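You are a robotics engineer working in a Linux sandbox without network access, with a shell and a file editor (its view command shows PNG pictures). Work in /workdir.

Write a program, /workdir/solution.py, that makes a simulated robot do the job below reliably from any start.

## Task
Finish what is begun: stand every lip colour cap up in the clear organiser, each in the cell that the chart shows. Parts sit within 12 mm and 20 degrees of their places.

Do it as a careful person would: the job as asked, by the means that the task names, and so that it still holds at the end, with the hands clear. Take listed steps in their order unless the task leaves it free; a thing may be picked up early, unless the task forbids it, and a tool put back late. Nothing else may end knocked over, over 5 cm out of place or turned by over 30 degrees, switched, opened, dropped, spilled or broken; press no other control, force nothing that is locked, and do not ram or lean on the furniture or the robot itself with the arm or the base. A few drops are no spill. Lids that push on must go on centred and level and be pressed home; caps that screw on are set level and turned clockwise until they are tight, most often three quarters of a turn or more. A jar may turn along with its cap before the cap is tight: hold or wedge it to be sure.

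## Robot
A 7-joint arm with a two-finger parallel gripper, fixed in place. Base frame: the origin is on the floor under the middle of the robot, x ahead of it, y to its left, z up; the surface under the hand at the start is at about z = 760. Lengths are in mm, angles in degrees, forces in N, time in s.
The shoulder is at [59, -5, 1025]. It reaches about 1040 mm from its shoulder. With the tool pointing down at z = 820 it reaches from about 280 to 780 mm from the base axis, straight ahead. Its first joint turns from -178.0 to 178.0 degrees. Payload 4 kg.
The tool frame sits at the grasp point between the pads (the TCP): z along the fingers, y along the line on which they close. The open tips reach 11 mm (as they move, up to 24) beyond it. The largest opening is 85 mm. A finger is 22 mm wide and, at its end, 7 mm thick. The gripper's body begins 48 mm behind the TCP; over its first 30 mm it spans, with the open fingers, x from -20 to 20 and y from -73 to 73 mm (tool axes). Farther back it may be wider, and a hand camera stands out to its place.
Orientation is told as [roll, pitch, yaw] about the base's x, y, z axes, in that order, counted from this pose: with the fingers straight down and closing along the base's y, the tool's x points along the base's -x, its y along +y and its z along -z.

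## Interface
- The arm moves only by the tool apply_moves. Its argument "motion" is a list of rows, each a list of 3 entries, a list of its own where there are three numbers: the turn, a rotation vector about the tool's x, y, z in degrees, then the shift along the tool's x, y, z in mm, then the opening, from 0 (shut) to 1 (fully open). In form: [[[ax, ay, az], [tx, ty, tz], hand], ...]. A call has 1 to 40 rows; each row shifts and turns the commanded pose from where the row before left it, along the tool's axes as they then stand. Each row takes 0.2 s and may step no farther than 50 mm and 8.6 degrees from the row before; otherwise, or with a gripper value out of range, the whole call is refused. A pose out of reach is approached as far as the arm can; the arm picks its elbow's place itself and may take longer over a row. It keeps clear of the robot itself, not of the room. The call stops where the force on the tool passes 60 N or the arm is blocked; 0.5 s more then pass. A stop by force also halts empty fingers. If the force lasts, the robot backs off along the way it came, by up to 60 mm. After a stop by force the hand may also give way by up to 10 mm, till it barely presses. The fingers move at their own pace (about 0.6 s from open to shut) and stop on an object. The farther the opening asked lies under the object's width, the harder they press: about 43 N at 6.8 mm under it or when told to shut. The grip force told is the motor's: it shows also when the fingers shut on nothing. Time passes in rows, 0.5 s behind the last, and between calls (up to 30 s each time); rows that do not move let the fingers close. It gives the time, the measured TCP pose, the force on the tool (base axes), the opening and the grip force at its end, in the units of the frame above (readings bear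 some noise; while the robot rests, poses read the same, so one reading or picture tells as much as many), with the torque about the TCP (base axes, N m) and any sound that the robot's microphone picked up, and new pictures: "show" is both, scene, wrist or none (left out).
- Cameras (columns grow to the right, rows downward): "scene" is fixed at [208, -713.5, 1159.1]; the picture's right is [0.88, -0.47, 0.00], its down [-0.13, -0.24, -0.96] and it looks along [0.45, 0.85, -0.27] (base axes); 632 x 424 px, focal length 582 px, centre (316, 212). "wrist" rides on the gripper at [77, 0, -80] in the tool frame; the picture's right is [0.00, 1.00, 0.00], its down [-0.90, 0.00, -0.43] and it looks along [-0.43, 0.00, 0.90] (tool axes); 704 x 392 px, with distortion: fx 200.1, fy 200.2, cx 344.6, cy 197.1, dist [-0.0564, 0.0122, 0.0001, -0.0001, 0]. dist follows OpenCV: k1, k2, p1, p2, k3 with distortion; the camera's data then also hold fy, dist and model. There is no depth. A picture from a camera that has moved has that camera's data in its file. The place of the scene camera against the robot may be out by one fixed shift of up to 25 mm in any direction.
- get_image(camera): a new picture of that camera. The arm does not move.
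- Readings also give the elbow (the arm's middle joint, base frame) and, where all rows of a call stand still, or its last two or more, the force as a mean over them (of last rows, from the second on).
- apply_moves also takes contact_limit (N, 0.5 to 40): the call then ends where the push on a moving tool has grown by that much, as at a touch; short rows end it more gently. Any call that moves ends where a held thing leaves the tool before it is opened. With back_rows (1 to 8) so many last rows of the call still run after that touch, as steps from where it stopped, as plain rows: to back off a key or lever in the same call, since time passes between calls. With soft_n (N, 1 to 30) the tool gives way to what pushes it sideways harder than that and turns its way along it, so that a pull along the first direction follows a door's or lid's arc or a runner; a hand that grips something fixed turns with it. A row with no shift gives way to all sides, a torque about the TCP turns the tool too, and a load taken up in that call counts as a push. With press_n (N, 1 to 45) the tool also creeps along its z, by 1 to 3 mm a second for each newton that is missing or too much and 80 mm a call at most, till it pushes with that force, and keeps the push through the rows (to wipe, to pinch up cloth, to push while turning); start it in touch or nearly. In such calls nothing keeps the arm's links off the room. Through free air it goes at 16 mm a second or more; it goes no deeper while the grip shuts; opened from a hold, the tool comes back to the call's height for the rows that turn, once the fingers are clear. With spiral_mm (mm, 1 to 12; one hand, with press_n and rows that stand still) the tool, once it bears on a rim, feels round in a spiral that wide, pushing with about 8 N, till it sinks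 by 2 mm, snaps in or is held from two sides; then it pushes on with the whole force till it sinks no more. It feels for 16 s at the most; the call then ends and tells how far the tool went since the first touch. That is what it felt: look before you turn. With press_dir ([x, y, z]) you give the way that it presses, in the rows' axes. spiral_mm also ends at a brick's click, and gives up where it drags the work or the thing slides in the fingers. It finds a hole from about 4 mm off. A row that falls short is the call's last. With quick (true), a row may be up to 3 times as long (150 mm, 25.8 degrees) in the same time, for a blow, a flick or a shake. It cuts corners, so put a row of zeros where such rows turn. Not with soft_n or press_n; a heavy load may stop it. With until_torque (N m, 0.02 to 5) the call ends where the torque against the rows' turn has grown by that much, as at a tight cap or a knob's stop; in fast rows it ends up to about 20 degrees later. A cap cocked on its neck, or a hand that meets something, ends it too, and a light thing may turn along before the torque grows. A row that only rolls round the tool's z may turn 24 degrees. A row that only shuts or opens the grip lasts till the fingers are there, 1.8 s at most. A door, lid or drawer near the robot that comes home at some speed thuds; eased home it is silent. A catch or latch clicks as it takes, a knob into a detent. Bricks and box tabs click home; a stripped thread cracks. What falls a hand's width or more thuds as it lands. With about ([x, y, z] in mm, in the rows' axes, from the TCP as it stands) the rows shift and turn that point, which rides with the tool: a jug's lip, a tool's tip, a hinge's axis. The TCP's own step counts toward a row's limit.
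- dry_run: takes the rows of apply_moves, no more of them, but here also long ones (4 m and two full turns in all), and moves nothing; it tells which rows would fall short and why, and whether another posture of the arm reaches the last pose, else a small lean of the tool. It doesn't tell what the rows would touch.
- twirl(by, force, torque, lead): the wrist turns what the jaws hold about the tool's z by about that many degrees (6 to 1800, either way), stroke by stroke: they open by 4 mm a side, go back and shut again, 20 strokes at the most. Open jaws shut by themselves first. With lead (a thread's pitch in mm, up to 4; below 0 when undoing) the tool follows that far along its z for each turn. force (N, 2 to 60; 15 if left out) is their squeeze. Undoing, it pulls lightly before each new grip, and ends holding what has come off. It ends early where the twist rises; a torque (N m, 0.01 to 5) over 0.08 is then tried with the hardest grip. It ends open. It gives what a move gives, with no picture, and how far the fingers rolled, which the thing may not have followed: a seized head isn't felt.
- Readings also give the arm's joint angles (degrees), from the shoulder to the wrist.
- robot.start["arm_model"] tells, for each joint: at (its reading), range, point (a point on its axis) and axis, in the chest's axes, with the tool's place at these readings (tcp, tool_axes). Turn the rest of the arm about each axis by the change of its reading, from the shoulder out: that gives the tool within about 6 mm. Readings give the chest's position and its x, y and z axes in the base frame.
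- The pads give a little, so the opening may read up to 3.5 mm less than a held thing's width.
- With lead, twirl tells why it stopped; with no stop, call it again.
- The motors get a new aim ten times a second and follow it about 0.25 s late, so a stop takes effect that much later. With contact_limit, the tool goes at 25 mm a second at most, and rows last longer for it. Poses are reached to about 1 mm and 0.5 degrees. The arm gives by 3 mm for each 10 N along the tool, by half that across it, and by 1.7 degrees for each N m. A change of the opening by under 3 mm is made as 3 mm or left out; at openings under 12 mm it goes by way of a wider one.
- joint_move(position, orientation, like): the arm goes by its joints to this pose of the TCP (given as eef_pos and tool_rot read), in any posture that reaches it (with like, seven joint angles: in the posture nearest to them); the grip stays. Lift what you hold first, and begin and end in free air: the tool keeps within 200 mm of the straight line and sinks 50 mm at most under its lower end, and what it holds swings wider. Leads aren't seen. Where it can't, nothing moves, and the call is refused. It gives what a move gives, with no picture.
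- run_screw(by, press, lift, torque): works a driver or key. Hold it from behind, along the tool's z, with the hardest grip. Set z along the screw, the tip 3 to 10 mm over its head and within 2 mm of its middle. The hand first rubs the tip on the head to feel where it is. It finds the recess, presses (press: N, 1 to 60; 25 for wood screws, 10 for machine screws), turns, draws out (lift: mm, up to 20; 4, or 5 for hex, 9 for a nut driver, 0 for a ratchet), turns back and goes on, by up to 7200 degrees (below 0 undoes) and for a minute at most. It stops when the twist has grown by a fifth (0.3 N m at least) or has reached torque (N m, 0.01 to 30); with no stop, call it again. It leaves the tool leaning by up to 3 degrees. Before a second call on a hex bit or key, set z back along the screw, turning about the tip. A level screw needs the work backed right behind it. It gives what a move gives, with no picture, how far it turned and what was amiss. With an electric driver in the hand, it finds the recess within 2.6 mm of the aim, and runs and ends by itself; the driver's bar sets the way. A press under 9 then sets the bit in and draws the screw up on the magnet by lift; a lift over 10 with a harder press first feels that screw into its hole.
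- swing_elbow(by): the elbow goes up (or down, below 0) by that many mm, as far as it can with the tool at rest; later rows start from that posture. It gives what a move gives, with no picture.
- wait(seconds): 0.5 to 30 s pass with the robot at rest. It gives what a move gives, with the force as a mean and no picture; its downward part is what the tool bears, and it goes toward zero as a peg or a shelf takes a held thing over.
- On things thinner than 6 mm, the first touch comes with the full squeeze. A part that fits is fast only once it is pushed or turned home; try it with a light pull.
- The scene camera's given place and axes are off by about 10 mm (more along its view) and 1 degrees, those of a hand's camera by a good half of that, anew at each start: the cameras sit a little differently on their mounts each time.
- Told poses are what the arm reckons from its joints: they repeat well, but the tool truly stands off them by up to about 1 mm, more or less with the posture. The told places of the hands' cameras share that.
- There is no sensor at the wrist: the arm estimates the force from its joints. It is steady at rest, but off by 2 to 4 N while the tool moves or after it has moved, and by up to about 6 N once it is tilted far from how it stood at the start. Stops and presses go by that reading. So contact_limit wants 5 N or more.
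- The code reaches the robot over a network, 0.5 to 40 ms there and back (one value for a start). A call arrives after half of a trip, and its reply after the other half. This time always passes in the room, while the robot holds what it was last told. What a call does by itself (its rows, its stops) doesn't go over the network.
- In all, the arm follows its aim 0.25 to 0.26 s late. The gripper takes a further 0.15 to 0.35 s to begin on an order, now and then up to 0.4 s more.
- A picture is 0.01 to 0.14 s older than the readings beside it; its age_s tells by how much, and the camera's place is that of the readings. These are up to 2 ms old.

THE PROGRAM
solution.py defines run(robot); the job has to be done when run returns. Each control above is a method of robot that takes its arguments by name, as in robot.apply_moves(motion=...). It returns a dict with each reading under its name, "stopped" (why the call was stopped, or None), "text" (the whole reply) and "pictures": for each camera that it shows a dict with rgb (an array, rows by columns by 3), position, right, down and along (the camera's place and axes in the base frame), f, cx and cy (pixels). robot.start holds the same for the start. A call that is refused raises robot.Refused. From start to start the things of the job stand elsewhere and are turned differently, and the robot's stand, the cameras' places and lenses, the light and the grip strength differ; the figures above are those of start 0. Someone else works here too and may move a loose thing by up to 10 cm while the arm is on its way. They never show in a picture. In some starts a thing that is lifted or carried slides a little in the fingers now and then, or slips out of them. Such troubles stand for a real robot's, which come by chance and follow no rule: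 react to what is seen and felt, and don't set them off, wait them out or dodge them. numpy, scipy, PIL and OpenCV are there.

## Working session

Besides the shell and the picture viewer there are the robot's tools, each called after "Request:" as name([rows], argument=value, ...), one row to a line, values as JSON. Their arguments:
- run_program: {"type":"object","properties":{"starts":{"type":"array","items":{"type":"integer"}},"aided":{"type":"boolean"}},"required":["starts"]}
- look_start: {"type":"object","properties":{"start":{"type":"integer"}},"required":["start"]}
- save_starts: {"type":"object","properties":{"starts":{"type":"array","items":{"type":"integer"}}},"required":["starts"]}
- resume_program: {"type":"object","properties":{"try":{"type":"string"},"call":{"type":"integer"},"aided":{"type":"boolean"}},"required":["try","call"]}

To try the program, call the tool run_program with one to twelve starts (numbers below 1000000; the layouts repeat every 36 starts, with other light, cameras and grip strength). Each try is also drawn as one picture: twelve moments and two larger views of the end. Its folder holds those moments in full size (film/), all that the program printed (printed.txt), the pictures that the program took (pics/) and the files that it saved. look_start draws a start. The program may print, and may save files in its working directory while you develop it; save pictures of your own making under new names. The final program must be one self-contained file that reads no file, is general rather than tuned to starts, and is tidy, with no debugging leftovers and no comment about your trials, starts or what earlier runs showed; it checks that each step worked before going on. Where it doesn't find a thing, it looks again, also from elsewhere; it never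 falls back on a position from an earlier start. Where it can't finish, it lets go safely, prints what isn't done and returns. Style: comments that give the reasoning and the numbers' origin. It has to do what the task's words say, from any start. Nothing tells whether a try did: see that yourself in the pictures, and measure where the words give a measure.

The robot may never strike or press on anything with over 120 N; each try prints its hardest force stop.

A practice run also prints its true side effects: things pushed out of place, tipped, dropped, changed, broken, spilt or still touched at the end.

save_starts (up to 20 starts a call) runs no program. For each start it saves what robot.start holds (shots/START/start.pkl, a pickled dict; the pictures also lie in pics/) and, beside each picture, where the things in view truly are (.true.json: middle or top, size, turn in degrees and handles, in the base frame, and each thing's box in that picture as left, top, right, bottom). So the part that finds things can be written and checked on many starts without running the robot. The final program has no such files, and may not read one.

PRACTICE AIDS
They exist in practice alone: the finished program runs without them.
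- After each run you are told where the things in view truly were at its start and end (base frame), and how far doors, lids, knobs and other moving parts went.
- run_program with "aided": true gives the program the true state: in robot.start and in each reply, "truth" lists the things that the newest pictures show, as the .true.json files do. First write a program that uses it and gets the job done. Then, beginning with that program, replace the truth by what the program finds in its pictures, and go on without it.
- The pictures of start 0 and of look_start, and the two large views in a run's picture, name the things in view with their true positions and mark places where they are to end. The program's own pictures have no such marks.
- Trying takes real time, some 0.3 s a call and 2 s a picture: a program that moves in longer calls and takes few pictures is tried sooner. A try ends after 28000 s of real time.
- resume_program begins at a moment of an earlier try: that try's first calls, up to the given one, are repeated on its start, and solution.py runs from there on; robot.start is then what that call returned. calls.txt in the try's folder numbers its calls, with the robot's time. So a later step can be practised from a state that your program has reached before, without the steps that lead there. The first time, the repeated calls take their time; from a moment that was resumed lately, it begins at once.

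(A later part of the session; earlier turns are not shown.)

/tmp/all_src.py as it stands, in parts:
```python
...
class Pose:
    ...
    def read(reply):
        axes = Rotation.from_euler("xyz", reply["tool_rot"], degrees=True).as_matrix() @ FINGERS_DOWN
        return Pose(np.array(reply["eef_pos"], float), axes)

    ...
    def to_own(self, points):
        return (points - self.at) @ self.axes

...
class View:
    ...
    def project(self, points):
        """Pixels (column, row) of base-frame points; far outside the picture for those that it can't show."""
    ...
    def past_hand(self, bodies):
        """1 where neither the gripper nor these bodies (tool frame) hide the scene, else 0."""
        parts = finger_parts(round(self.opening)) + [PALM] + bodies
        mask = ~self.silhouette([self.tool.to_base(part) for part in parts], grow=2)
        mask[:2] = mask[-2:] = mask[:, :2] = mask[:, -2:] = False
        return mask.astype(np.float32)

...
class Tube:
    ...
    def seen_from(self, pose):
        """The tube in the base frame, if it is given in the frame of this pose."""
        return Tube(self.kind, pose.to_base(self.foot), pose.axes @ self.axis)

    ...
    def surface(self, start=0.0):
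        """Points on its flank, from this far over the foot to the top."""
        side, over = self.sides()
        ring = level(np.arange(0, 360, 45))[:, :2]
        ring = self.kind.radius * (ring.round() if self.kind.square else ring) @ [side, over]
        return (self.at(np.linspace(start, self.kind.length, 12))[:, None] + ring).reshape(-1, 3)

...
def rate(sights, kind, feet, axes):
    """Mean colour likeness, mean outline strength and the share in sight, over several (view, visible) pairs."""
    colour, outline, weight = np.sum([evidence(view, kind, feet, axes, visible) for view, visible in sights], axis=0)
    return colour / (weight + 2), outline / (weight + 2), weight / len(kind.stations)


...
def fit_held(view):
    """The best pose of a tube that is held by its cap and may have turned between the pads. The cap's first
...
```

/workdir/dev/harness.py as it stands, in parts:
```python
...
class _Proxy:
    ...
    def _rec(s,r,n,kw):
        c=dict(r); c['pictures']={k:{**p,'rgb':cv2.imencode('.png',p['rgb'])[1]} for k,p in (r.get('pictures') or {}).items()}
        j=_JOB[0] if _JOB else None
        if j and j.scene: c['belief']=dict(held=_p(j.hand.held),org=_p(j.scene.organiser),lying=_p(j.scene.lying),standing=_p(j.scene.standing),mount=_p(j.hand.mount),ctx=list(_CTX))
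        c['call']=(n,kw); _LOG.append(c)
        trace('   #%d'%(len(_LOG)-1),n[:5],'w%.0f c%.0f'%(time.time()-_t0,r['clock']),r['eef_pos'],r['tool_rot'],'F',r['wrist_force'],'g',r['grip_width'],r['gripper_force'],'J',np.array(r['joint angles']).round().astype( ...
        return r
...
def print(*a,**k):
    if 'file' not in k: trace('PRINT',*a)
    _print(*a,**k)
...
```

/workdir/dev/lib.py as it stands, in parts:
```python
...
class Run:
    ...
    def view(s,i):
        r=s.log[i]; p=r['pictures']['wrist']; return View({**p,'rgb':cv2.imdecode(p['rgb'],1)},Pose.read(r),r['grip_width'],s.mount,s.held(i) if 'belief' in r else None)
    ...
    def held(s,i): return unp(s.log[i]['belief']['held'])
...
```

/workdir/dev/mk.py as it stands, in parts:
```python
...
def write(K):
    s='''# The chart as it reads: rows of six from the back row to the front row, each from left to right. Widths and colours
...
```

```bash
cd /workdir; cat src/j_job.py; cat dev/harness.py dev/build.py dev/lib.py dev/fake.py; sed -n '/^KINDS/,/^]/p' src/e_tubes.py | cut -c1-60 | grep Kind
```

```text
# ---------------------------------------------------------------- the job

# From these places (x, y at z = 975) the hand camera sees the whole work area at least three times.
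SURVEY = np.array([(520, -190), (680, -190), (680, 0), (520, 0), (520, 190), (680, 190), (560, 380)])
OTHER_VIEWS = [(0, 0), (25, -70), (-20, 70)]        # shifts of all these places, for looking again
HOVER = 45.0        # over a grip: the finger tips are clear of all lying tubes


class Job:
    def __init__(self, robot):
        self.hand = Hand(robot)
        self.arm = self.hand.arm
        self.scene = None
        self.unsure = True      # the scene has to be surveyed before the next step
        self.shifts = itertools.cycle(OTHER_VIEWS)
        self.failed = []        # poses of grips that did not work

    def survey(self):
        hand = self.hand
        stops = [Pose(np.array([x, y, 975.0]), attitude(180, 20)) for x, y in SURVEY + next(self.shifts)]
        if self.scene:
            hand.travel(self.scene, stops[0])
        else:
            hand.swing(stops[0], self.arm.posture(stops[0], hand.joints)[0], longest=math.inf)
        views = [hand.look(stop, opening=85 if stop is stops[0] and not hand.held else None) for stop in stops]
        if not self.scene:
            mount = calibrate_mount(views)
            if mount is None:
                raise Mishap("the hand camera does not show the fingers clearly")
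            hand.mount = mount
            for view in views:
                view.mount_at(mount)
        sights = [(view, view.open_sky) for view in views]
        organiser, share = fit_organiser(sights, self.scene.organiser) if self.scene else (None, 0)
        if share < 0.5:
            organiser, share = fit_organiser(sights, guess_organiser(sights))
        if share < 0.5:
            raise Mishap("the organiser is not in sight")
        standing = self.scene.standing if self.scene else {kind: Scene.upright(kind) for kind in BEGUN}
        self.scene = Scene(organiser, standing, {}, None)
        self.scene.map_table(views, hand.held)
        self.unsure = False

    def refit(self, view, tube):
        """Update the tube and its neighbours from a close view."""
        scene, sights = self.scene, [self.scene.sight(view)]

        def find(tube, least_share):
            for reach in (3, 18):
                found, colour, outline, share = fit_lying(sights, tube, reach)
                if share < least_share:
                    return tube
                if colour > 0.58 and outline > 0.6:
                    return found
            raise Mishap(f"{tube.kind.name} is no longer where it was")

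        for other in list(scene.lying.values()):
            if other is not tube and tube.distance(other.surface()).min() < 20:
                scene.lying[other.kind] = find(other, 0.6)
        scene.lying[tube.kind] = find(tube, 0.3)
        return scene.lying[tube.kind]

    def pick(self, tube, grip, plan):
        """Look at the tube from over the grip, plan the grip afresh and take it. True if the tube is held."""
        hand, scene = self.hand, self.scene
        for _ in range(3):
            above = grip.pose.moved(HOVER * UP)
            wide = next((width for width in (85, 50) if hand_room(scene, above, width) > 2 * AMPLE), grip.opening)
            if hand.opening > wide + 3:
                hand.slide(opening=wide)
            hand.travel(scene, above)
            tube = self.refit(hand.look(above, opening=wide), tube)
            grip = plan(tube, grip)
            if grip is None:
                return False
            if grip.pose.moved(HOVER * UP).near(above, 30, 26):
                break
        else:
            hand.travel(scene, grip.pose.moved(HOVER * UP))
        above = grip.pose.moved(HOVER * UP)
        hand.slide(above, grip.pose.moved(26 * UP), opening=grip.opening)
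        hand.slide(grip.pose, step=4.5, contact_limit=10 if grip.room > 2 else 16)
        if hand.pose.at[2] < grip.pose.at[2] + 3:
            hand.slide(opening=0)
            if -3.5 < hand.opening - tube.kind.width < 2:
                del scene.lying[tube.kind]
                hand.held, hand.level = in_hand(tube, hand.pose), grip.pose.axes
                hand.slide(above, step=25, show="wrist")
                return True
            hand.slide(opening=max(grip.opening, hand.opening + 4))
        self.failed.append(grip.pose)
        hand.slide(above)
        return False

    def lay_down(self):
        """Lay the held tube on a free spot."""
        hand, scene, held = self.hand, self.scene, self.hand.held
        spot = free_spot(scene, self.arm, held, hand.level, hand.pose.at)
        hand.travel(scene, spot.moved(HOVER * UP))
        hand.slide(spot.moved(HOVER * UP), spot.moved(22 * UP), show="wrist")
        hand.slide(spot, step=4, contact_limit=10)
        if hand.pose.at[2] > spot.at[2] + 6:
            hand.slide(spot.moved(HOVER * UP))
            raise Mishap("something lies on the free spot")
        tube = held.seen_from(hand.pose)
        scene.lying[held.kind] = lying(held.kind, *tube.middle[:2], bearing(tube.axis))
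        hand.held = None
        hand.slide(spot.moved(HOVER * UP), opening=held.kind.width + 10)

    def insert(self):
        hand, scene, held = self.hand, self.scene, self.hand.held
        floor = scene.upright(held.kind).foot
        depth = rim_height(floor[0] - CELL_PITCH / 2) - floor[2]        # of the floor under the cell's front rim
        over = depth + 22       # the back rim is 10 mm higher
        hand.travel(scene, placing_pose(scene, held, over))
        view = hand.look(placing_pose(scene, held, over))
        organiser, share = fit_organiser([scene.sight(view, held)], scene.organiser)
        if share < 0.4:
            raise Mishap("the organiser is no longer where it was")
        scene.organiser = organiser
        lift, shift = seating(scene, held)
        seat = placing_pose(scene, held, lift, shift)
        for nudge in ((0, 0), (1.5, 0), (-1.5, 0), (0, 1.5), (0, -1.5)):
            pose = seat.moved(scene.organiser.axes[:, :2] @ nudge)
            hand.slide(pose.moved((depth + 15 - lift) * UP), pose, step=3, contact_limit=6)
            if hand.pose.at[2] - seat.at[2] + lift < depth - 6:
                break
            hand.slide(hand.pose.moved(12 * UP), show="wrist")
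        else:
            hand.slide(placing_pose(scene, held, over))
            return False
        hand.held = None
        scene.standing[held.kind] = Tube(held.kind, floor + [0, shift, 0], UP)
        hand.slide(opening=held.kind.width + 3.5)
        hand.look(hand.pose.moved(35 * UP))
        return True

    def advance(self, kind):
        """One pick toward standing this kind in its cell: of the tube itself, or of one that hems it in."""
        scene, arm = self.scene, self.arm
        tube, slant, depth = scene.lying[kind], slant_for(scene, arm, kind), grip_depth(scene, kind)

        def slanting(tube, _=None):
            grip = standing_grip(scene, arm, tube, slant, depth)
            if grip and grip.room > 2 and not any(grip.pose.near(pose, 12, 16) for pose in self.failed):
                return grip
            return None

        def carrying(tube, planned=None):
            biases = [(pose, 2.5) for pose in self.failed] + ([(planned.pose, -0.7)] if planned else [])
            return carrying_grip(scene, arm, tube, biases)

        if grip := slanting(tube):
            if self.pick(tube, grip, slanting) and not self.insert():
                self.lay_down()
            return
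        options = [(carrying(tube), tube)]
        if options[0][0] is None or options[0][0].cost > 3.5:
            options += [(carrying(other), other) for other in scene.lying.values()
                        if other is not tube and tube.distance(other.surface()).min() < 25]
        options = [(max(grip.cost, 2.5) + (other is not tube) * (1 + tube.distance(other.surface()).min() / 10), grip, other)
                   for grip, other in options if grip]
        if not options:
            raise Mishap(f"{kind.name} is out of reach")
        _, grip, tube = min(options, key=lambda option: option[0])
        if self.pick(tube, grip, carrying):
            self.lay_down()

    def stand_up(self, kind):
        misses = 0
        for _ in range(14):
            try:
                if self.unsure:
                    self.survey()
                if self.hand.held:
                    self.lay_down()
                if kind in self.scene.standing or misses == 2:
                    return
                if kind not in self.scene.lying:
                    misses += 1
                    raise Mishap(f"{kind.name} is not in sight")
                self.advance(kind)
            except Mishap as mishap:
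                print(f"Looking again: {mishap}.")
                self.unsure = True

    def work(self):
        # Back rows first, so that the hand leans over empty cells; short before long, so that it clears neighbours.
        order = sorted(KINDS, key=lambda kind: (-cell_of(kind)[0], kind.length))
        for kind in order + order:
            self.stand_up(kind)
        for x, y, z, pitch in ((-60, 0, 1000, -25), (-40, 60, 1000, -25), (-40, -60, 1000, -25)):
            pose = Pose(self.scene.organiser.to_base(np.array([x, y, z - TABLE])), attitude(0, pitch))
            if self.arm.posture(pose):
                self.hand.travel(self.scene, pose)
                self.hand.look(pose, opening=85)
        self.survey()
        print("Not done:", [kind.name for kind in KINDS if kind not in self.scene.standing])


def run(robot):
    Job(robot).work()
import pickle,time,traceback
np.set_printoptions(suppress=True,precision=1,linewidth=250)
_T=open('trace.txt','a'); _LOG=[]; _EV=[]; _t0=time.time()
def trace(*a): print(*a,file=_T,flush=True)
def _s(x):
    if isinstance(x,Tube): return f'<{x.kind.name} {x.middle} h{bearing(x.axis):.1f} z{x.axis[2]:.2f}>'
    if isinstance(x,Kind): return x.name
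    if isinstance(x,Pose): return f'P{x.at}{Rotation.from_matrix(x.axes@FINGERS_DOWN).as_euler("xyz",degrees=True)}'
    if isinstance(x,Grip): return f'G({_s(x.pose)} w{x.opening:.1f} room{x.room:.1f} cost{x.cost:.1f})'
    if isinstance(x,(tuple,list)): return '('+', '.join(_s(y) for y in x[:6])+')'
    if isinstance(x,(float,np.floating)): return '%.2f'%x
    if isinstance(x,(int,bool,str,np.bool_)) or x is None: return str(x)
    if isinstance(x,np.ndarray) and x.size<8: return str(x)
    return '.'
def _p(x):
    if isinstance(x,Tube): return ('T',x.kind.name,x.foot,x.axis)
    if isinstance(x,Pose): return ('P',x.at,x.axes)
    if isinstance(x,(tuple,list)): return [_p(y) for y in x]
    if isinstance(x,dict): return [_p(y) for y in x.values()]
    return x if isinstance(x,(int,float,str,np.floating)) else None
class _Proxy:
    def __init__(s,r): s._r=r; s.start=r.start; s.Refused=r.Refused; s._rec(r.start,'start',{})
    def _rec(s,r,n,kw):
        c=dict(r); c['pictures']={k:{**p,'rgb':cv2.imencode('.png',p['rgb'])[1]} for k,p in (r.get('pictures') or {}).items()}
        j=_JOB[0] if _JOB else None
        if j and j.scene: c['belief']=dict(held=_p(j.hand.held),org=_p(j.scene.organiser),lying=_p(j.scene.lying),standing=_p(j.scene.standing),mount=_p(j.hand.mount),ctx=list(_CTX))
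        c['call']=(n,kw); _LOG.append(c)
        trace('   #%d'%(len(_LOG)-1),n[:5],'w%.0f c%.0f'%(time.time()-_t0,r['clock']),r['eef_pos'],r['tool_rot'],'F',r['wrist_force'],'g',r['grip_width'],r['gripper_force'],'J',np.array(r['joint angles']).round().astype(int),'PIC' if c['pictures'] else '',('STOP '+r['stopped'][:110]) if r.get('stopped') else '',[ (k,r[k]) for k in r if 'sound' in k or 'heard' in k] or '')
        return r
    def __getattr__(s,n):
        f=getattr(s._r,n); return lambda **kw: s._rec(f(**kw),n,kw)
_JOB=[]; _CTX=[]
def _wrap(f,name,pre):
    def g(*a,**k):
        if name.startswith('Job') and not _JOB: _JOB.append(a[0])
        if pre: trace('>'*(1+len(_CTX)),name,' '.join(x for x in map(_s,a) if x!='.'))
        elif any(c in('Job.survey','free_spot') for c in _CTX) and name in('fit_lying','standing_grip'): return f(*a,**k)
        _CTX.append(name); t=time.process_time()
        try: r=f(*a,**k)
        finally: _CTX.pop()
        if r is not None or not pre: trace(' '*(1+len(_CTX)),name,'->',_s(r),'%.1fs'%(time.process_time()-t))
        _EV.append((len(_LOG)-1,name,_p(a),_p(r)))
        return r
    return g
for _n in [n for n in vars(Job) if not n.startswith('_') and n!='work']: setattr(Job,_n,_wrap(getattr(Job,_n),'Job.'+_n,True))
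for _n in TRACED: globals()[_n]=_wrap(globals()[_n],_n,False)
_run=run; _print=print
def print(*a,**k):
    if 'file' not in k: trace('PRINT',*a)
    _print(*a,**k)
def run(robot):
    try: _run(_Proxy(robot))
    except BaseException: trace(traceback.format_exc()); raise
    finally: pickle.dump((_LOG,_EV),open('log.pkl','wb'))
import glob,sys
src='\n\n'.join(open(f).read() for f in sorted(glob.glob('/workdir/src/[a-z]_*.py')))
if len(sys.argv)>1 and sys.argv[1]=='final': open('/workdir/solution.py','w').write(src)
else:
    extra=open(sys.argv[1]).read() if len(sys.argv)>1 else ''
    open('/workdir/solution.py','w').write(src+'\n'+extra+"\nTRACED=[n for n in 'fit_lying fit_organiser carrying_grip standing_grip free_spot seating fit_held fit_standing'.split() if n in globals()]\n"+open('/workdir/dev/harness.py').read())
import glob,pickle,time,json,os,sys
_src=''.join(open(f).read()+'\n\n' for f in sorted(glob.glob('/workdir/src/[a-z]_*.py')))
open('/tmp/all_src.py','w').write(_src); exec(compile(_src,'/tmp/all_src.py','exec'),globals())
np.set_printoptions(suppress=True,precision=2,linewidth=200)
SURVEYS=sorted(glob.glob('/workdir/runs/01[01]_*')); OLD=sorted(glob.glob('/workdir/runs/00[45]_*'))
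MOUNTS=pickle.load(open('/workdir/dev/mounts.pkl','rb'))
def load(d,name='log.pkl'):
    L=pickle.load(open(d+'/'+name,'rb'))
    V=[View(r['pictures']['wrist'],Pose.read(r),r['grip_width'],NOMINAL_MOUNT) for r in L[1:] if 'wrist' in r['pictures']]
    V=[v for v in V if v.opening>80 and v.tool.axes[2,2]<-.9 and v.tool.at[2]<1010]
    m=Pose(*MOUNTS[d]) if d in MOUNTS else calibrate_mount(V)
    for v in V: v.mount_at(m)
    return V,m,L
def truth(d):
    L=pickle.load(open(d+'/log.pkl','rb'))
    if 'truth' in L[0]: return {t['name']:t for t in L[0]['truth']}
    s=int(d.split('start')[1])%36; th={}
    for c in('scene','wrist'):
        for t in json.load(open(f'/workdir/shots/{s}/pics/000_{c}.true.json'))['things']: th[t['name']]=t
    return th
def save(im,f='/tmp/a.png'): cv2.imwrite(f,np.clip(im,0,255).astype(np.uint8)[...,::-1] if im.ndim==3 else np.clip(im,0,255).astype(np.uint8))
def tile(ims,cols):
    h=max(i.shape[0] for i in ims);w=max(i.shape[1] for i in ims)
    ims=[np.pad(i,((0,h-i.shape[0]+2),(0,w-i.shape[1]+2))+((0,0),)*(i.ndim-2)) for i in ims]; ims+= [ims[0]*0]*(-len(ims)%cols)
    return np.vstack([np.hstack(ims[i:i+cols]) for i in range(0,len(ims),cols)])
def untone(t):
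    L,a,b=np.moveaxis(t,-1,0); g=L-(a-b)/3
    return np.exp(np.stack([g+a,g,g-b],-1))*1.25-.25
NAMES={'black lipstick':'black lipstick','pale pink lemon-print lip gloss':'pale pink, lemon','lilac-cap lip gloss':'lilac cap, no lemon','peach lemon-print lip gloss':'peach, lemon','square pink lipstick':'square pink lipstick','gold-cap lip gloss':'brown, gold cap','crusted cream lip oil':'cream, crusted','silver-cap lip gloss':'red, silver cap','purple lip cream':'all purple','coral and pink lip tint':'coral and pink','flower-cap lip gloss':'flowers on the cap','red-striped lip tint':'red stripes','crusted white lip tint':'slim white, crusted','clear pink lip gloss':'long, all pink','short pink black-cap lip gloss':'short, black cap','long red black-cap lip gloss':'long, black cap','frosted-cap lip tint':'dark red, grey cap'}
def true_tubes(th):
    o={}
    for k,t in th.items():
        if k in NAMES:
            u=level(t['yaw']+90); o[NAMES[k]]=(np.array(t['centre'])-u*t['size'][2]/2,t['yaw']+90)
    return o
KN={k.name:k for k in KINDS}
def scenes():
    F={**pickle.load(open('/workdir/dev/found0.pkl','rb')),**pickle.load(open('/workdir/dev/found1.pkl','rb'))}
    return {d:(Scene(Pose(*f['org']),{k:Scene.upright(k) for k in BEGUN},{KN[n]:Tube(KN[n],a,b) for n,a,b in f['tubes']},f['furn']),Arm(f['start']),f['tones'].astype(np.float32)) for d,f in sorted(F.items())}
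def unp(x):
    if isinstance(x,tuple) and x and x[0]=='T': return Tube(KN[x[1]],x[2],x[3])
    if isinstance(x,tuple) and x and x[0]=='P': return Pose(x[1],x[2])
    return [unp(y) for y in x] if isinstance(x,list) else x
class Run:
    def __init__(s,d):
        s.d=d if d.startswith('/') else '/workdir/runs/'+d; s.log,ev=pickle.load(open(s.d+'/log.pkl','rb')); s.ev=[(i,n,unp(a),unp(r)) for i,n,a,r in ev]
        s.mount=next(unp(r['belief']['mount']) for r in s.log if 'belief' in r); s.pics=[i for i,r in enumerate(s.log) if i and 'wrist' in r['pictures']]
    def view(s,i):
        r=s.log[i]; p=r['pictures']['wrist']; return View({**p,'rgb':cv2.imdecode(p['rgb'],1)},Pose.read(r),r['grip_width'],s.mount,s.held(i) if 'belief' in r else None)
    def scene(s,i):
        b=s.log[i]['belief']; return Scene(unp(b['org']),{t.kind:t for t in unp(b['standing'])},{t.kind:t for t in unp(b['lying'])},None)
    def held(s,i): return unp(s.log[i]['belief']['held'])
    def truth(s,i): return {NAMES.get(t['name'],t['name']):t for t in s.log[i].get('truth',[])}
    def true_lying(s,i): return {KN[n]:Tube(KN[n],f,level(h)) for n,(f,h) in true_tubes({t['name']:t for t in s.log[i].get('truth',[]) if t['tilt']>85 and t['centre'][2]<773}).items()}
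def crop(v,at,Z=3,size=340,tubes=(),flip=False):
    c0=v.project(at); M=np.float32([[Z,0,-Z*c0[0]+size/2],[0,Z,-Z*c0[1]+size/2]])
    im=cv2.warpAffine(v.rgb*150/np.percentile(v.grey,70),M,(size,size),flags=cv2.INTER_CUBIC).clip(0,255).astype(np.uint8)
    for t,col in tubes:
        px=v.project(t.surface())*Z+M[:,2]; cv2.polylines(im,[cv2.convexHull((px*8).round().astype(np.int32))],True,col,1,cv2.LINE_AA,3)
    return im[::-1,::-1].copy() if flip else im
def label(im,t): cv2.putText(im,str(t),(3,13),0,.45,(255,255,0),1,cv2.LINE_AA); return im
# kinematic stand-in for the robot: checks the planning code paths and timing without the simulator
exec(open('/workdir/dev/lib.py').read())
class Fake:
    def __init__(s,arm,start):
        s.arm=arm; s.p=Pose(np.array([560.,380,975]),attitude(180,20)); s.q=arm.posture(s.p)[0]; s.w=85; s.start={**start,**s.rep()}; s.n=0; s.t=0; s.job=None; s.low=[]
    def rep(s): return dict(eef_pos=s.p.at.tolist(),tool_rot=Rotation.from_matrix(s.p.axes@FINGERS_DOWN).as_euler('xyz',degrees=True).tolist(),grip_width=s.w,stopped=None,**{'joint angles':list(s.q)})
    def check(s,p,tag,lim):
        h=s.job.hand; S=s.job.scene; b=hand_points(s.w); b=p.to_base(np.concatenate([b,h.held.surface()]) if h.held else b)
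        r=(round(S.from_things(b).min()),round(S.from_furniture(b).min()),round(b[:,2].min()-TABLE))
        if min(r)<lim: s.low.append((tag,r))
    def apply_moves(s,motion,**k):
        s.n+=1; s.t+=.5+.2*len(motion)
        for a,t,g in motion:
            assert np.linalg.norm(a)<8.6 and np.linalg.norm(t)<=50 and 0<=g<=1
            s.p=Pose(s.p.to_base(np.array(t,float)),s.p.axes@Rotation.from_rotvec(a,degrees=True).as_matrix())
            if g: s.w=g*85
            elif not s.job.hand.held: s.w=min(s.job.scene.lying.values(),key=lambda t:t.distance(s.p.to_base(np.array([0,0,20.])))).kind.width
        r=s.arm.posture(s.p,s.q)
        if r is None: s.low.append(('reach',s.p.at.round()))
        else: s.q=r[0]
        return s.rep()
    def joint_move(s,position,orientation,like):
        s.n+=1; s.t+=.5+abs(s.q-like).max()/20; n=len(s.low)
        for q in np.linspace(s.q,like,30): s.check(s.arm.forward(q)[0],'swing',5)
        s.low[n:]=sorted(s.low[n:],key=lambda x:min(x[1]))[:1]
        s.q=np.array(like); s.p=Pose.read(dict(eef_pos=position,tool_rot=orientation)); return s.rep()
def flook(self,*t,opening=None): self.slide(*t,opening=opening); return type('V',(),{'tool':self.pose})
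Hand.look=flook; Job.survey=lambda s:setattr(s,'unsure',False); Fake.Refused=KeyError; Job.refit=lambda s,v,t:t; fit_organiser=lambda s,g:(g,1); Scene.sight=lambda *a:None
_seat=seating; LIFTS=[]
def seating(S,h): r=_seat(S,h); LIFTS.append('%s:%g/%.1f'%(h.kind.name[:5],*r)); return r
F={**pickle.load(open('/workdir/dev/found0.pkl','rb')),**pickle.load(open('/workdir/dev/found1.pkl','rb'))}
if __name__=='__main__':
  for d,(S,arm,t) in scenes().items():
    if not any(d.endswith('start'+a) for a in sys.argv[1:]): continue
    t0=time.time(); R=Fake(arm,F[d]['start']); J=Job(R); R.job=J; J.scene=S; LIFTS.clear(); J.work()
    print(d[14:],'%.0fs'%(time.time()-t0),'calls',R.n,'sim %.0f'%R.t,len(S.standing),R.low,*LIFTS,flush=True)
    Kind("square silver", 14, "737371 7d776a", "65:7d7c7a 72
    Kind("square beige", 12, "6f6661 8b756a", "8:6f655f 78:7
    Kind("tulip top", 16, "747274 877c70", "5:706d6f 24:5c56
    Kind("slim red", 12, "4f3c3d 882215",
    Kind("slim black", 12, "59585a 121313", "20:484749 47:22
    Kind("all orange", 16, "79726f 886c49", "12:776c68 23:7c
    Kind("slim white, crusted", 12.5, "777676 848486", "55:8
    Kind("long, all pink", 16, "442f2c 685b5a", "4:665a5a 75
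    Kind("short, black cap", 16, "403c3c 29292a",
    Kind("long, black cap", 16, "5f5d5d 2a292a",
    Kind("dark red, grey cap", 17, "564846 524f51", "9:53434
    Kind("mauve, pink cap", 14, "413737 775862", "8:3f3333 4
    Kind("cream, crusted", 16, "78726e 777471", "39:877e78 4
    Kind("red, silver cap", 15, "523430 9c8786", "6:4e4847 9
    Kind("all purple", 17, "636068 1d1a22", "13:575360 51:4f
    Kind("coral and pink", 16, "381f1b 552a23",
    Kind("flowers on the cap", 13.5, "4d3f2d 322c2c", "14:5a
    Kind("red stripes", 18, "86796d 2f2a28",
    Kind("black lipstick", 20, "5c4c24 1a1a1a", "4:1e1a14 9:
    Kind("pale pink, lemon", 18, "786969 675d65",
    Kind("lilac cap, no lemon", 18, "8c7976 2c2728", "42:816
    Kind("peach, lemon", 18, "523d39 645d5e", "8:8c6b63 11:7
    Kind("square pink lipstick", 20, "5d4944 726865",
    Kind("brown, gold cap", 16.5, "332c26 6d6146", "30:3f362
```

```bash
cd /workdir; ls runs | tail -12; ls runs/015_start100 | head; ls runs/015_start100/pics | head -5; du -sh runs; df -h /workdir | tail -1; cat dev/evalfind.py | head -40; cat dev/calls.py; grep -n "PRINT" runs/015_start100/trace.txt | head -20; cut -c1-220 runs/015_start100/trace.txt | sed -n 1,70p
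```

```text
013_start1
013_start13
013_start19
014_start13
015_start100
015_start101
015_start102
015_start103
015_start104
015_start105
015_start13
015_start19
calls.txt
film
film.png
log.pkl
pics
printed.txt
solution.py
trace.txt
000_scene.json
000_scene.png
000_wrist.json
000_wrist.png
003_wrist.json
1.4G	runs
/dev/vda        252G  3.0G   79G   4% /
exec(open('/workdir/dev/lib.py').read())
out={}
for d in (OLD+SURVEYS)[int(sys.argv[1])::int(sys.argv[2])]:
    V,m,L=load(d); T=true_tubes(truth(d)); sights=[(v,v.open_sky) for v in V]; t0=time.time()
    S=Scene(fit_organiser(sights,guess_organiser(sights))[0],{k:Scene.upright(k) for k in BEGUN},{},None)
    sights=[S.sight(v) for v in V]; tones=mosaic(sights); want=[k for k in KINDS if k not in BEGUN]
    S.map_table(V); F=list(S.lying.values()); msg=''; E=[]; lo=(9,'');mg=(9,'')
    for t in F:
        near=best_sights(sights,t,3); c,o,s=[x[0] for x in rate(near,t.kind,t.foot[None],t.axis[None])]; lo=min(lo,(round(float(c),2),t.kind.name))
        r=fit_lying(near,Tube(t.kind,t.top,-t.axis)); mg=min(mg,(round(float(c+.35*o-r[1]-.35*r[2]),3),t.kind.name))
        if t.kind.name in T:
            f,h=T[t.kind.name]; mid=f+level(h)*t.kind.length/2; e=[(t.middle-mid)@level(h),(t.middle-mid)@level(h+90),wrap(bearing(t.axis)-h)]
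            if np.abs(e).max()>3: msg+=f' {t.kind.name} {np.array(e)}'
            else: E.append(e)
    print(d[14:],len(F),'%.1fs'%(time.time()-t0),np.sqrt(np.mean(np.square(E),0)),lo,mg,[k.name for k in want if k not in S.lying],msg,flush=True)
    out[d]=dict(tubes=[(t.kind.name,t.foot,t.axis) for t in F],org=(S.organiser.at,S.organiser.axes),furn=S.furniture,tones=tones.astype(np.float16),start={k:L[0][k] for k in('arm_model','chest position')})
pickle.dump(out,open(f'/workdir/dev/found{sys.argv[1]}.pkl','wb'))
import sys,re
d,a,b=sys.argv[1],int(sys.argv[2]),int(sys.argv[3]); cur=0
for l in open(f'/workdir/runs/{d}/trace.txt'):
    m=re.match(r' *#(\d+)',l)
    if m: cur=int(m[1])
    if a<=cur<=b and (len(sys.argv)>4 or not re.search('fit_lying|-> None|Job.refit|Job.stand_up|> Job.pick',l)):
        l=re.sub(r' +',' ',l.strip()).replace(', ',','); l=re.sub(r' w\d+ c\d+','',l); l=re.sub(r'(\d)\.\d(?=[,\]])',r'\1',l) if m else re.sub(r' \d+\.\ds$','',l)
        print(re.sub(r'stopped in row (\d+): the force on the tool changed.*',r'contact\1',l)[:150])
192:PRINT Looking again: long, black cap is no longer where it was.
1141:PRINT Looking again: the organiser is no longer where it was.
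1156:PRINT Looking again: the organiser is not in sight.
1169:PRINT Looking again: the organiser is not in sight.
1182:PRINT Looking again: the organiser is not in sight.
1195:PRINT Looking again: the organiser is not in sight.
1208:PRINT Looking again: the organiser is not in sight.
1221:PRINT Looking again: the organiser is not in sight.
1234:PRINT Looking again: the organiser is not in sight.
1247:PRINT Looking again: the organiser is not in sight.
1260:PRINT Looking again: the organiser is not in sight.
1273:PRINT Looking again: the organiser is not in sight.
1286:PRINT Looking again: the organiser is not in sight.
1299:PRINT Looking again: the organiser is not in sight.
1313:PRINT Looking again: the organiser is not in sight.
1326:PRINT Looking again: the organiser is not in sight.
1339:PRINT Looking again: the organiser is not in sight.
1352:PRINT Looking again: the organiser is not in sight.
1365:PRINT Looking again: the organiser is not in sight.
1378:PRINT Looking again: the organiser is not in sight.
   #0 start w0 c0 [452.6, -81.0, 1089.0] [0.0, 0.0, 0.0] F [0.0, 0.0, 0.0] g 85.1 0.1 J [   3   12   18   85   -4   83 -164] PIC  
> Job.stand_up square silver
>> Job.survey 
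   #1 joint w4 c11 [520.4, -189.5, 975.4] [-0.1, 19.8, 179.9] F [-0.4, 2.4, -1.6] g 85.1 0.1 J [-37  19 -11 102  -8  42  32]   
   #2 apply w7 c12 [519.8, -190.4, 974.5] [0.2, 20.2, -180.0] F [-0.6, 1.1, -1.5] g 85.1 0.0 J [-37  19 -11 102  -8  42  32] PIC  
   #3 apply w9 c13 [679.5, -189.6, 975.2] [0.0, 19.9, -180.0] F [-0.9, 0.6, -0.7] g 85.1 0.0 J [-24  37  -7  72  -3  53  20] PIC  
   #4 apply w11 c15 [679.8, -0.4, 975.7] [0.1, 20.0, -180.0] F [-1.7, 1.1, -1.1] g 85.1 0.1 J [-2 32 -3 80  3 48 -2] PIC  
   #5 apply w13 c17 [520.1, -0.7, 974.5] [0.0, 20.1, 180.0] F [0.5, 1.2, -0.8] g 85.1 0.0 J [ -4  12  -4 110   2  37  -1] PIC  
   #6 apply w15 c18 [519.4, 190.2, 974.8] [-0.1, 20.0, -180.0] F [-1.8, 0.9, -0.6] g 85.1 0.2 J [ 24  18  -4 102  16  43 -39] PIC  
   #7 apply w17 c20 [680.2, 190.3, 974.7] [-0.2, 19.9, -180.0] F [-2.0, 0.4, -2.1] g 85.1 0.1 J [ 17  37  -5  72  12  54 -26] PIC  
   #8 apply w19 c22 [559.5, 380.0, 974.5] [0.0, 20.2, -179.9] F [-1.1, 2.7, 0.0] g 85.1 0.1 J [ 43  36  -1  72  17  58 -51] PIC  
    fit_organiser -> (P[696.3 -86.3 760. ][-180.     0.   178.6], 0.90) 0.2s
> Job.stand_up square beige
>> Job.advance square beige
    standing_grip -> None 0.0s
    carrying_grip -> G(P[ 658.4 -219.   786.9][  0.   12.  172.6] w20.0 room1.3 cost2.3) 0.5s
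>>> Job.pick <square beige [ 709.3 -225.1  766.5] h-7.4 z0.00> G(P[ 658.4 -219.   786.9][  0.   12.  172.6] w20.0 room1.3 cost2.3)
   #9 apply w66 c38 [534.6, 363.0, 975.1] [-0.1, 20.2, -180.0] F [0.5, 0.7, -0.5] g 85.1 0.1 J [ 44  32  -1  79  18  55 -53]   
   #10 joint w68 c40 [636.4, 90.6, 896.6] [1.1, 13.4, 177.7] F [-0.4, 1.9, 0.3] g 85.1 0.1 J [ 10  36  -1  86   7  45 -18]   
   #11 joint w69 c43 [591.3, -197.6, 832.2] [-0.1, 11.8, 172.5] F [0.3, 1.1, -0.5] g 85.1 0.1 J [-22  40   0  92  -5  37  18]   
   #12 apply w72 c44 [659.2, -218.3, 832.1] [0.2, 12.2, 172.6] F [-2.1, 2.1, -1.2] g 85.1 0.0 J [-21  48   1  76  -5  45  17] PIC  
>>>> Job.refit <square beige [ 709.3 -225.1  766.5] h-7.4 z0.00>
      fit_lying -> (<long, all pink [ 718.5 -193.7  768. ] h-7.8 z0.00>, 0.81, 0.81, 1.00) 0.0s
      fit_lying -> (<red, silver cap [ 630.  -151.5  767.5] h113.8 z0.00>, 0.84, 0.92, 0.44) 0.0s
      fit_lying -> (<red stripes [ 621.4 -175.8  769. ] h113.2 z0.00>, 0.71, 1.63, 0.83) 0.0s
      fit_lying -> (<peach, lemon [ 709.4 -242.6  769. ] h-7.2 z0.00>, 0.88, 1.20, 1.00) 0.0s
      fit_lying -> (<square beige [ 709.6 -225.8  766.5] h-6.6 z0.00>, 0.89, 1.46, 1.00) 0.0s
     Job.refit -> <square beige [ 709.6 -225.8  766.5] h-6.6 z0.00> 0.1s
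     carrying_grip -> G(P[ 758.4 -230.4  786.9][  0.   12.  173.4] w19.0 room1.6 cost2.8) 0.4s
   #13 apply w74 c46 [658.9, -218.3, 832.1] [0.2, 12.2, 172.6] F [-2.1, 2.1, -1.1] g 19.1 0.1 J [-21  48   1  76  -5  45  17]   
   #14 joint w75 c48 [729.5, -222.0, 916.6] [0.2, 12.1, 173.5] F [-0.1, 0.9, -3.2] g 19.1 0.1 J [-19  52   2  49  -4  67  15]   
   #15 apply w77 c50 [758.5, -229.8, 831.9] [-0.1, 11.8, 173.5] F [-1.3, 2.5, -1.3] g 19.1 0.1 J [-19  62   2  44  -5  62  15] PIC  
>>>> Job.refit <square beige [ 709.6 -225.8  766.5] h-6.6 z0.00>
      fit_lying -> (<long, all pink [ 716.6 -196.4  768. ] h-3.6 z0.00>, 0.64, 1.90, 0.08) 0.0s
      fit_lying -> (<red, silver cap [ 635.  -147.9  767.5] h104.2 z0.00>, 0.12, 2.80, 0.01) 0.0s
      fit_lying -> (<red stripes [ 623.  -175.6  769. ] h106.2 z0.00>, 0.07, 4.82, 0.00) 0.0s
      fit_lying -> (<peach, lemon [ 710.7 -241.5  769. ] h-7.2 z0.00>, 0.03, 10.67, 0.00) 0.0s
      fit_lying -> (<square beige [ 707.  -225.5  766.5] h-6.2 z0.00>, 0.76, 1.34, 1.01) 0.0s
     Job.refit -> <square beige [ 707.  -225.5  766.5] h-6.2 z0.00> 0.1s
     carrying_grip -> G(P[ 661.  -220.5  785.1][  0.    0.  173.8] w21.0 room3.0 cost0.4) 0.1s
   #16 apply w79 c51 [758.5, -229.5, 917.3] [0.0, 11.9, 173.5] F [0.4, 1.2, -0.2] g 19.1 0.0 J [-19  59   2  36  -4  74  14]   
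   #17 joint w79 c53 [660.6, -220.4, 855.5] [0.1, 0.4, 173.5] F [-0.2, 2.0, -0.8] g 19.1 0.2 J [-20  54   0  55   0  70  14]   
   #18 apply w81 c55 [661.1, -220.8, 829.5] [-0.2, -0.4, 174.1] F [1.6, 0.9, -0.2] g 85.1 0.0 J [-20  57   0  55   0  68  14] PIC  
>>>> Job.refit <square beige [ 707.  -225.5  766.5] h-6.2 z0.00>
      fit_lying -> (<long, all pink [ 718.7 -195.5  768. ] h-4.4 z0.00>, 0.75, 0.84, 1.00) 0.0s
      fit_lying -> (<red, silver cap [ 628.2 -147.9  767.5] h113.2 z0.00>, 0.72, 1.52, 0.41) 0.0s
      fit_lying -> (<red stripes [ 621.5 -176.6  769. ] h113.2 z0.00>, 0.68, 1.76, 0.76) 0.0s
      fit_lying -> (<lilac cap, no lemon [ 612.1 -207.3  769. ] h114.4 z0.00>, 0.87, 1.04, 1.00) 0.0s
      fit_lying -> (<peach, lemon [ 709.4 -242.3  769. ] h-6.8 z0.00>, 0.84, 1.27, 1.00) 0.0s
      fit_lying -> (<square beige [ 710.  -225.8  766.5] h-6.6 z0.00>, 0.88, 1.41, 1.00) 0.0s
     Job.refit -> <square beige [ 710.  -225.8  766.5] h-6.6 z0.00> 0.1s
     carrying_grip -> G(P[ 661.2 -220.7  786.9][  0.  -12.  173.4] w20.0 room1.5 cost2.1) 0.4s
   #19 apply w83 c58 [661.6, -220.2, 812.9] [0.1, -12.1, 173.6] F [-0.6, 1.1, 0.5] g 19.5 0.1 J [-18  70   2  31   1  92  13]   
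   #20 apply w84 c60 [660.5, -220.9, 786.2] [0.1, -12.1, 173.1] F [0.3, 0.9, -0.3] g 19.5 0.1 J [-18  71   2  33   1  88  12]   
   #21 apply w85 c61 [660.5, -220.9, 786.3] [0.1, -12.1, 173.1] F [0.3, 0.9, -0.4] g 11.9 45.2 J [-18  71   2  33   1  88  12]   
   #22 apply w87 c62 [661.6, -220.9, 832.5] [-0.2, -11.7, 173.6] F [1.0, 1.4, -2.6] g 11.9 44.7 J [-19  68   2  30   1  93  13] PIC  
    Job.pick -> True 2.4s
>>> Job.lay_down 
     free_spot -> P[680.2 310.7 786.2][  0.  -12.   24.5] 0.1s
   #23 apply w94 c66 [537.7, -178.9, 857.8] [-0.2, -11.7, 173.6] F [-0.6, 0.9, -1.2] g 11.9 45.0 J [-18  46   1  75   2  71  12]   
   #24 joint w97 c70 [613.3, -51.1, 845.8] [-3.3, -4.8, -114.9] F [-0.5, 0.8, -0.5] g 11.9 45.1 J [ -8  48 -10  72  11  66  62]   
   #25 joint w100 c73 [657.2, 112.1, 843.5] [0.9, -3.9, -45.1] F [-0.1, 2.6, -0.1] g 11.9 44.8 J [  2  51 -20  69  21  61 110]   
   #26 joint w103 c76 [652.9, 298.4, 855.9] [0.0, -12.0, 24.5] F [-1.2, 1.5, -0.3] g 11.9 44.3 J [ 12  53 -32  67  32  56 158]   
   #27 apply w105 c77 [679.8, 310.2, 808.4] [0.0, -12.0, 24.4] F [-0.7, 2.6, -1.1] g 11.9 44.6 J [ 14  60 -30  60  33  55 159] PIC  
   #28 apply w106 c79 [680.4, 310.8, 786.6] [0.0, -12.0, 24.4] F [-2.0, 0.3, -1.2] g 11.9 45.1 J [ 14  62 -30  61  34  52 158]   
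   #29 apply w108 c82 [680.7, 310.7, 830.4] [0.0, -12.0, 24.9] F [-1.5, 1.8, 1.6] g 22.8 0.0 J [ 14  59 -31  59  33  57 160]   
>> Job.advance square beige
    standing_grip -> G(P[578.6 264.6 781.5][  -0.    62.  -155.6] w21.0 room3.0 cost0.0) 0.0s
>>> Job.pick <square beige [635.1 290.3 766.5] h-155.6 z0.00> G(P[578.6 264.6 781.5][  -0.    62.  -155.6] w21.0 room3.0 cost0.0)
   #30 apply w110 c84 [680.4, 310.9, 881.1] [0.0, -12.0, 25.0] F [-0.7, 0.5, -1.0] g 22.8 0.1 J [ 14  56 -33  56  32  63 162]   
```

View /workdir/start0/pics/000_scene.png

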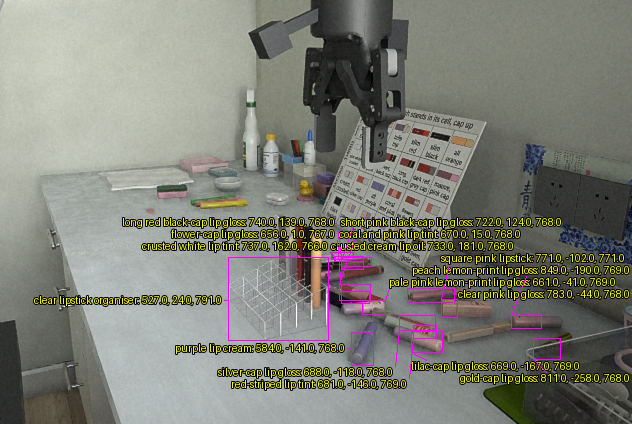

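```bash
cd /workdir; ls runs/015_start100/pics | grep png | head -14; head -8 runs/015_start100/calls.txt | cut -c1-200; ls runs/015_start100/pics | grep -c wrist.png; python - <<'E'
exec(open('/workdir/dev/lib.py').read())
R=Run('015_start13'); print(R.pics[:14], len(R.pics)); print(sorted(glob.glob(R.d+'/pics/*_wrist.png'))[:15])
im=cv2.imread(sorted(glob.glob(R.d+'/pics/*_wrist.png'))[1])[...,::-1]; print(np.abs(im.astype(int)-R.view(R.pics[0]).rgb).max())
print(R.log[5].keys()); print(R.log[5]['text'][:900])
E
```

```text
000_scene.png
000_wrist.png
003_wrist.png
004_wrist.png
005_wrist.png
006_wrist.png
008_wrist.png
009_wrist.png
010_wrist.png
017_wrist.png
021_wrist.png
024_wrist.png
030_wrist.png
037_wrist.png
1 10.6 s joint_move
2 11.7 s apply_moves
3 13.2 s apply_moves
4 15.1 s apply_moves
5 16.6 s apply_moves
6 18.4 s apply_moves
7 19.9 s apply_moves
8 21.8 s apply_moves
144
[2, 3, 4, 5, 6, 7, 8, 10, 14, 19, 26, 30, 35, 38] 262
['/workdir/runs/015_start13/pics/000_wrist.png', '/workdir/runs/015_start13/pics/003_wrist.png', '/workdir/runs/015_start13/pics/004_wrist.png', '/workdir/runs/015_start13/pics/005_wrist.png', '/workdir/runs/015_start13/pics/006_wrist.png', '/workdir/runs/015_start13/pics/008_wrist.png', '/workdir/runs/015_start13/pics/009_wrist.png', '/workdir/runs/015_start13/pics/010_wrist.png', '/workdir/runs/015_start13/pics/014_wrist.png', '/workdir/runs/015_start13/pics/019_wrist.png', '/workdir/runs/015_start13/pics/026_wrist.png', '/workdir/runs/015_start13/pics/035_wrist.png', '/workdir/runs/015_start13/pics/041_wrist.png', '/workdir/runs/015_start13/pics/048_wrist.png', '/workdir/runs/015_start13/pics/052_wrist.png']
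0.0
dict_keys(['stopped', 'text', 'clock', 'eef_pos', 'tool_rot', 'wrist_force', 'ft_torque', 'grip_width', 'gripper_force', 'joint angles', 'elbow', "joints allow a turn about the tool's z of", 'chest position', 'chest axes', 'truth', 'pictures', 'call'])
clock: 15.1
eef_pos: [519.8, -0.7, 975.2]
tool_rot: [-0.3, 20.1, 179.9]
wrist_force: [-0.6, -3.3, 0.6]
ft_torque: [0.4, -0.06, 0.41]
grip_width: 85.1
gripper_force: 0.0
joint angles: [-5.3, 12.5, -5.7, 110.4, 1.7, 37.2, -1.3]
elbow: [149.0, -14.0, 1436.1]
joints allow a turn about the tool's z of: [240.0, -240.0]
chest position: [0.0, -0.1, 1024.9]
chest axes: [[1.0, 0.0, 0.0], [0.0, 1.0, 0.0], [0.0, 0.0, 1.0]]
```

```bash
cd /workdir; python - <<'E'
import re
s=open('dev/harness.py').read()
s=s.replace("cv2.imencode('.png',p['rgb'])[1]","cv2.imencode('.jpg',p['rgb'],[cv2.IMWRITE_JPEG_QUALITY,96,cv2.IMWRITE_JPEG_SAMPLING_FACTOR,cv2.IMWRITE_JPEG_SAMPLING_FACTOR_444])[1]")
s=s.replace("""        f=getattr(s._r,n); return lambda **kw: s._rec(f(**kw),n,kw)""","""        if time.time()-_t0>BUDGET or len(_LOG)>1500: raise _Over()
        f=getattr(s._r,n); return lambda **kw: s._rec(f(**kw),n,kw)
class _Over(BaseException): pass
BUDGET=globals().get('BUDGET',2700)""")
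s=s.replace("""    except BaseException: trace""","""    except _Over: print('DEV BUDGET OVER')
    except BaseException: trace""")
s=s.replace("c=dict(r);","c=dict(r); c.pop('text',0);")
open('dev/harness.py','w').write(s)
E
python -c "
import cv2; print(cv2.__version__, cv2.IMWRITE_JPEG_SAMPLING_FACTOR_444)"
cat runs/01[345]*/trace.txt | grep -o "STOP .*" | sed 's/[0-9.]\+/N/g' | cut -c1-120 | sort | uniq -c | sort -rn | head -20
grep -h "slipped" runs/01[345]*/trace.txt | sort | uniq -c
```

```text
4.12.0 1118481
     33 STOP stopped in row N: the force on the tool changed by as much as was asked; the commanded pose now lies on the ro 
     13 STOP stopped in row N: the force on the tool changed by as much as was asked; the commanded pose now lies on the r 
      4 STOP stopped in row N: the held thing left the tool; the commanded pose is now the measured one 
      1 STOP the held thing left the tool; the commanded pose is now the measured one [('heard', 'thud')]
      1 STOP the held thing left the tool; the commanded pose is now the measured one 
      1 STOP stopped in row N: the held thing left the tool; the commanded pose is now the measured one [('heard', 'thud')]
      1 STOP stopped in row N: the force on the tool passed its limit at N N (the readings are from after the stop); the c 
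      1 PRINT Looking again: black lipstick slipped out of the fingers.
      1 PRINT Looking again: brown, gold cap slipped out of the fingers.
      1 PRINT Looking again: long, all pink slipped out of the fingers.
      1 PRINT Looking again: square beige slipped out of the fingers.
```

```bash
cd /workdir; cat > /tmp/held.py <<'E'
exec(open('/workdir/dev/lib.py').read())
rows=[]
for d in ('013_start1','013_start13','013_start19','015_start13','015_start100','015_start101'):
    R=Run(d)
    for i in R.pics:
        if 'belief' not in R.log[i]: continue
        h=R.held(i)
        if h is None or abs(h.axis[2])<0.8 or R.log[i]['grip_width']<h.kind.width-4: continue
        ctx=R.log[i]['belief']['ctx']
        if 'Job.survey' in ctx: continue
        v=R.view(i); m=fit_held(v); t=h.seen_from(v.tool)
        c,o,s=[x[0] for x in rate([(v,v.past_hand([h.surface(h.kind.length-30)]))],t.kind,t.foot[None],t.axis[None])]
        dp=v.project(m.tube.foot)-v.project(t.foot); df=v.tool.to_own(m.tube.foot)-h.foot
        rows.append((m.score-c-.35*o,d,i,ctx[-1][4:],h.kind.name,c,o,m.colour,m.outline,dp,df,s))
rows.sort(key=lambda r:-r[0])
print(len(rows))
for r in rows[:26]: print('%.2f %s %d %s %s | pred %.2f %.2f fit %.2f %.2f'%r[:9],r[9].round(),r[10].round(),'%.2f'%r[11])
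print('worst predicted colour'); 
for r in sorted(rows,key=lambda r:r[5])[:12]: print('%.2f %s %d %s %s | pred %.2f %.2f fit %.2f %.2f'%r[:9],r[9].round(),r[10].round())
E
OMP_NUM_THREADS=1 timeout 500 python /tmp/held.py
```

```text
127
0.59 015_start13 621 pick red, silver cap | pred 0.24 0.39 fit 0.72 0.72 [11. -0.] [ 0. 10. -1.] 0.69
0.48 015_start13 625 insert red, silver cap | pred 0.25 0.61 fit 0.64 0.87 [18. -0.] [ 0. 16. -2.] 0.69
0.43 015_start13 627 insert red, silver cap | pred 0.33 0.53 fit 0.67 0.77 [7. 4.] [-4.  7.  2.] 0.69
0.42 015_start13 270 insert mauve, pink cap | pred 0.51 0.83 fit 0.77 1.31 [6. 0.] [-0.  6. -0.] 0.74
0.40 015_start13 265 pick mauve, pink cap | pred 0.59 0.38 fit 0.73 1.12 [8. 1.] [-1.  7.  0.] 0.74
0.29 015_start101 462 pick flowers on the cap | pred 0.78 0.75 fit 0.79 1.53 [2. 0.] [-0.  2. -0.] 0.66
0.21 015_start100 593 insert brown, gold cap | pred 0.72 0.89 fit 0.78 1.33 [-3.  2.] [-2. -2.  1.] 0.60
0.21 015_start13 629 insert red, silver cap | pred 0.60 0.48 fit 0.70 0.76 [ 15. -14.] [ 14.  12. -10.] 0.69
0.21 015_start13 223 insert long, all pink | pred 0.79 0.61 fit 0.85 1.03 [3. 1.] [-1.  3.  1.] 0.70
0.21 013_start1 165 insert dark red, grey cap | pred 0.63 0.73 fit 0.64 1.29 [3. 0.] [-0.  2. -0.] 0.72
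0.20 015_start100 198 pick long, all pink | pred 0.80 0.57 fit 0.86 0.99 [ 3. 21.] [-23.   3.   9.] 0.71
0.20 015_start101 743 pick brown, gold cap | pred 0.82 0.86 fit 0.83 1.37 [-2.  1.] [-1. -2.  1.] 0.60
0.19 015_start13 588 pick flowers on the cap | pred 0.67 0.72 fit 0.70 1.19 [ 2. 13.] [-14.   2.   6.] 0.66
0.19 015_start100 98 pick short, black cap | pred 0.58 0.68 fit 0.71 0.83 [-4.  2.] [-2. -3.  1.] 0.63
0.17 015_start100 135 insert long, black cap | pred 0.53 0.63 fit 0.63 0.83 [4. 2.] [-2.  4.  1.] 0.69
0.16 015_start100 589 pick brown, gold cap | pred 0.73 1.00 fit 0.74 1.43 [-2.  1.] [-1. -2.  0.] 0.60
0.16 013_start1 104 insert long, black cap | pred 0.52 0.81 fit 0.67 0.85 [4. 2.] [-2.  4.  1.] 0.68
0.16 015_start101 194 insert long, black cap | pred 0.39 0.81 fit 0.60 0.68 [4. 0.] [-1.  4.  0.] 0.68
0.16 015_start101 645 insert square pink lipstick | pred 0.71 0.75 fit 0.73 1.15 [-4. -1.] [ 1. -3. -1.] 0.58
0.15 015_start101 551 pick black lipstick | pred 0.73 1.77 fit 0.80 2.01 [-1.  1.] [-1. -1.  0.] 0.54
0.14 015_start100 487 insert black lipstick | pred 0.77 1.18 fit 0.77 1.61 [-2.  1.] [-1. -1.  0.] 0.54
0.14 015_start101 555 insert black lipstick | pred 0.69 1.35 fit 0.68 1.79 [-1.  0.] [-0. -1.  0.] 0.54
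0.14 015_start100 482 pick black lipstick | pred 0.77 1.34 fit 0.77 1.75 [-2.  0.] [-0. -1.  0.] 0.54
0.13 015_start101 255 insert long, all pink | pred 0.80 0.73 fit 0.87 0.90 [3. 1.] [-1.  3.  1.] 0.70
0.13 015_start100 103 insert short, black cap | pred 0.61 0.62 fit 0.65 0.86 [-3.  2.] [-2. -2.  1.] 0.63
0.13 015_start13 121 insert short, black cap | pred 0.53 0.80 fit 0.62 0.92 [3. 2.] [-2.  2.  1.] 0.63
worst predicted colour
0.59 015_start13 621 pick red, silver cap | pred 0.24 0.39 fit 0.72 0.72 [11. -0.] [ 0. 10. -1.]
0.48 015_start13 625 insert red, silver cap | pred 0.25 0.61 fit 0.64 0.87 [18. -0.] [ 0. 16. -2.]
0.43 015_start13 627 insert red, silver cap | pred 0.33 0.53 fit 0.67 0.77 [7. 4.] [-4.  7.  2.]
0.02 015_start101 272 insert dark red, grey cap | pred 0.39 1.17 fit 0.41 1.14 [ 1. -0.] [-0.  1. -0.]
0.16 015_start101 194 insert long, black cap | pred 0.39 0.81 fit 0.60 0.68 [4. 0.] [-1.  4.  0.]
0.11 015_start13 164 insert long, black cap | pred 0.45 0.81 fit 0.56 0.81 [ 4. -1.] [ 1.  3. -1.]
0.03 015_start101 267 pick dark red, grey cap | pred 0.48 1.10 fit 0.61 0.83 [-3. -1.] [ 1. -3. -1.]
0.04 015_start100 215 pick dark red, grey cap | pred 0.49 0.92 fit 0.58 0.79 [4. 1.] [-1.  3.  1.]
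0.05 015_start100 220 insert dark red, grey cap | pred 0.50 1.03 fit 0.53 1.08 [2. 2.] [-2.  1.  1.]
0.09 015_start13 235 pick dark red, grey cap | pred 0.51 0.66 fit 0.57 0.76 [-7. -1.] [ 1. -6. -1.]
0.42 015_start13 270 insert mauve, pink cap | pred 0.51 0.83 fit 0.77 1.31 [6. 0.] [-0.  6. -0.]
0.16 013_start1 104 insert long, black cap | pred 0.52 0.81 fit 0.67 0.85 [4. 2.] [-2.  4.  1.]
```

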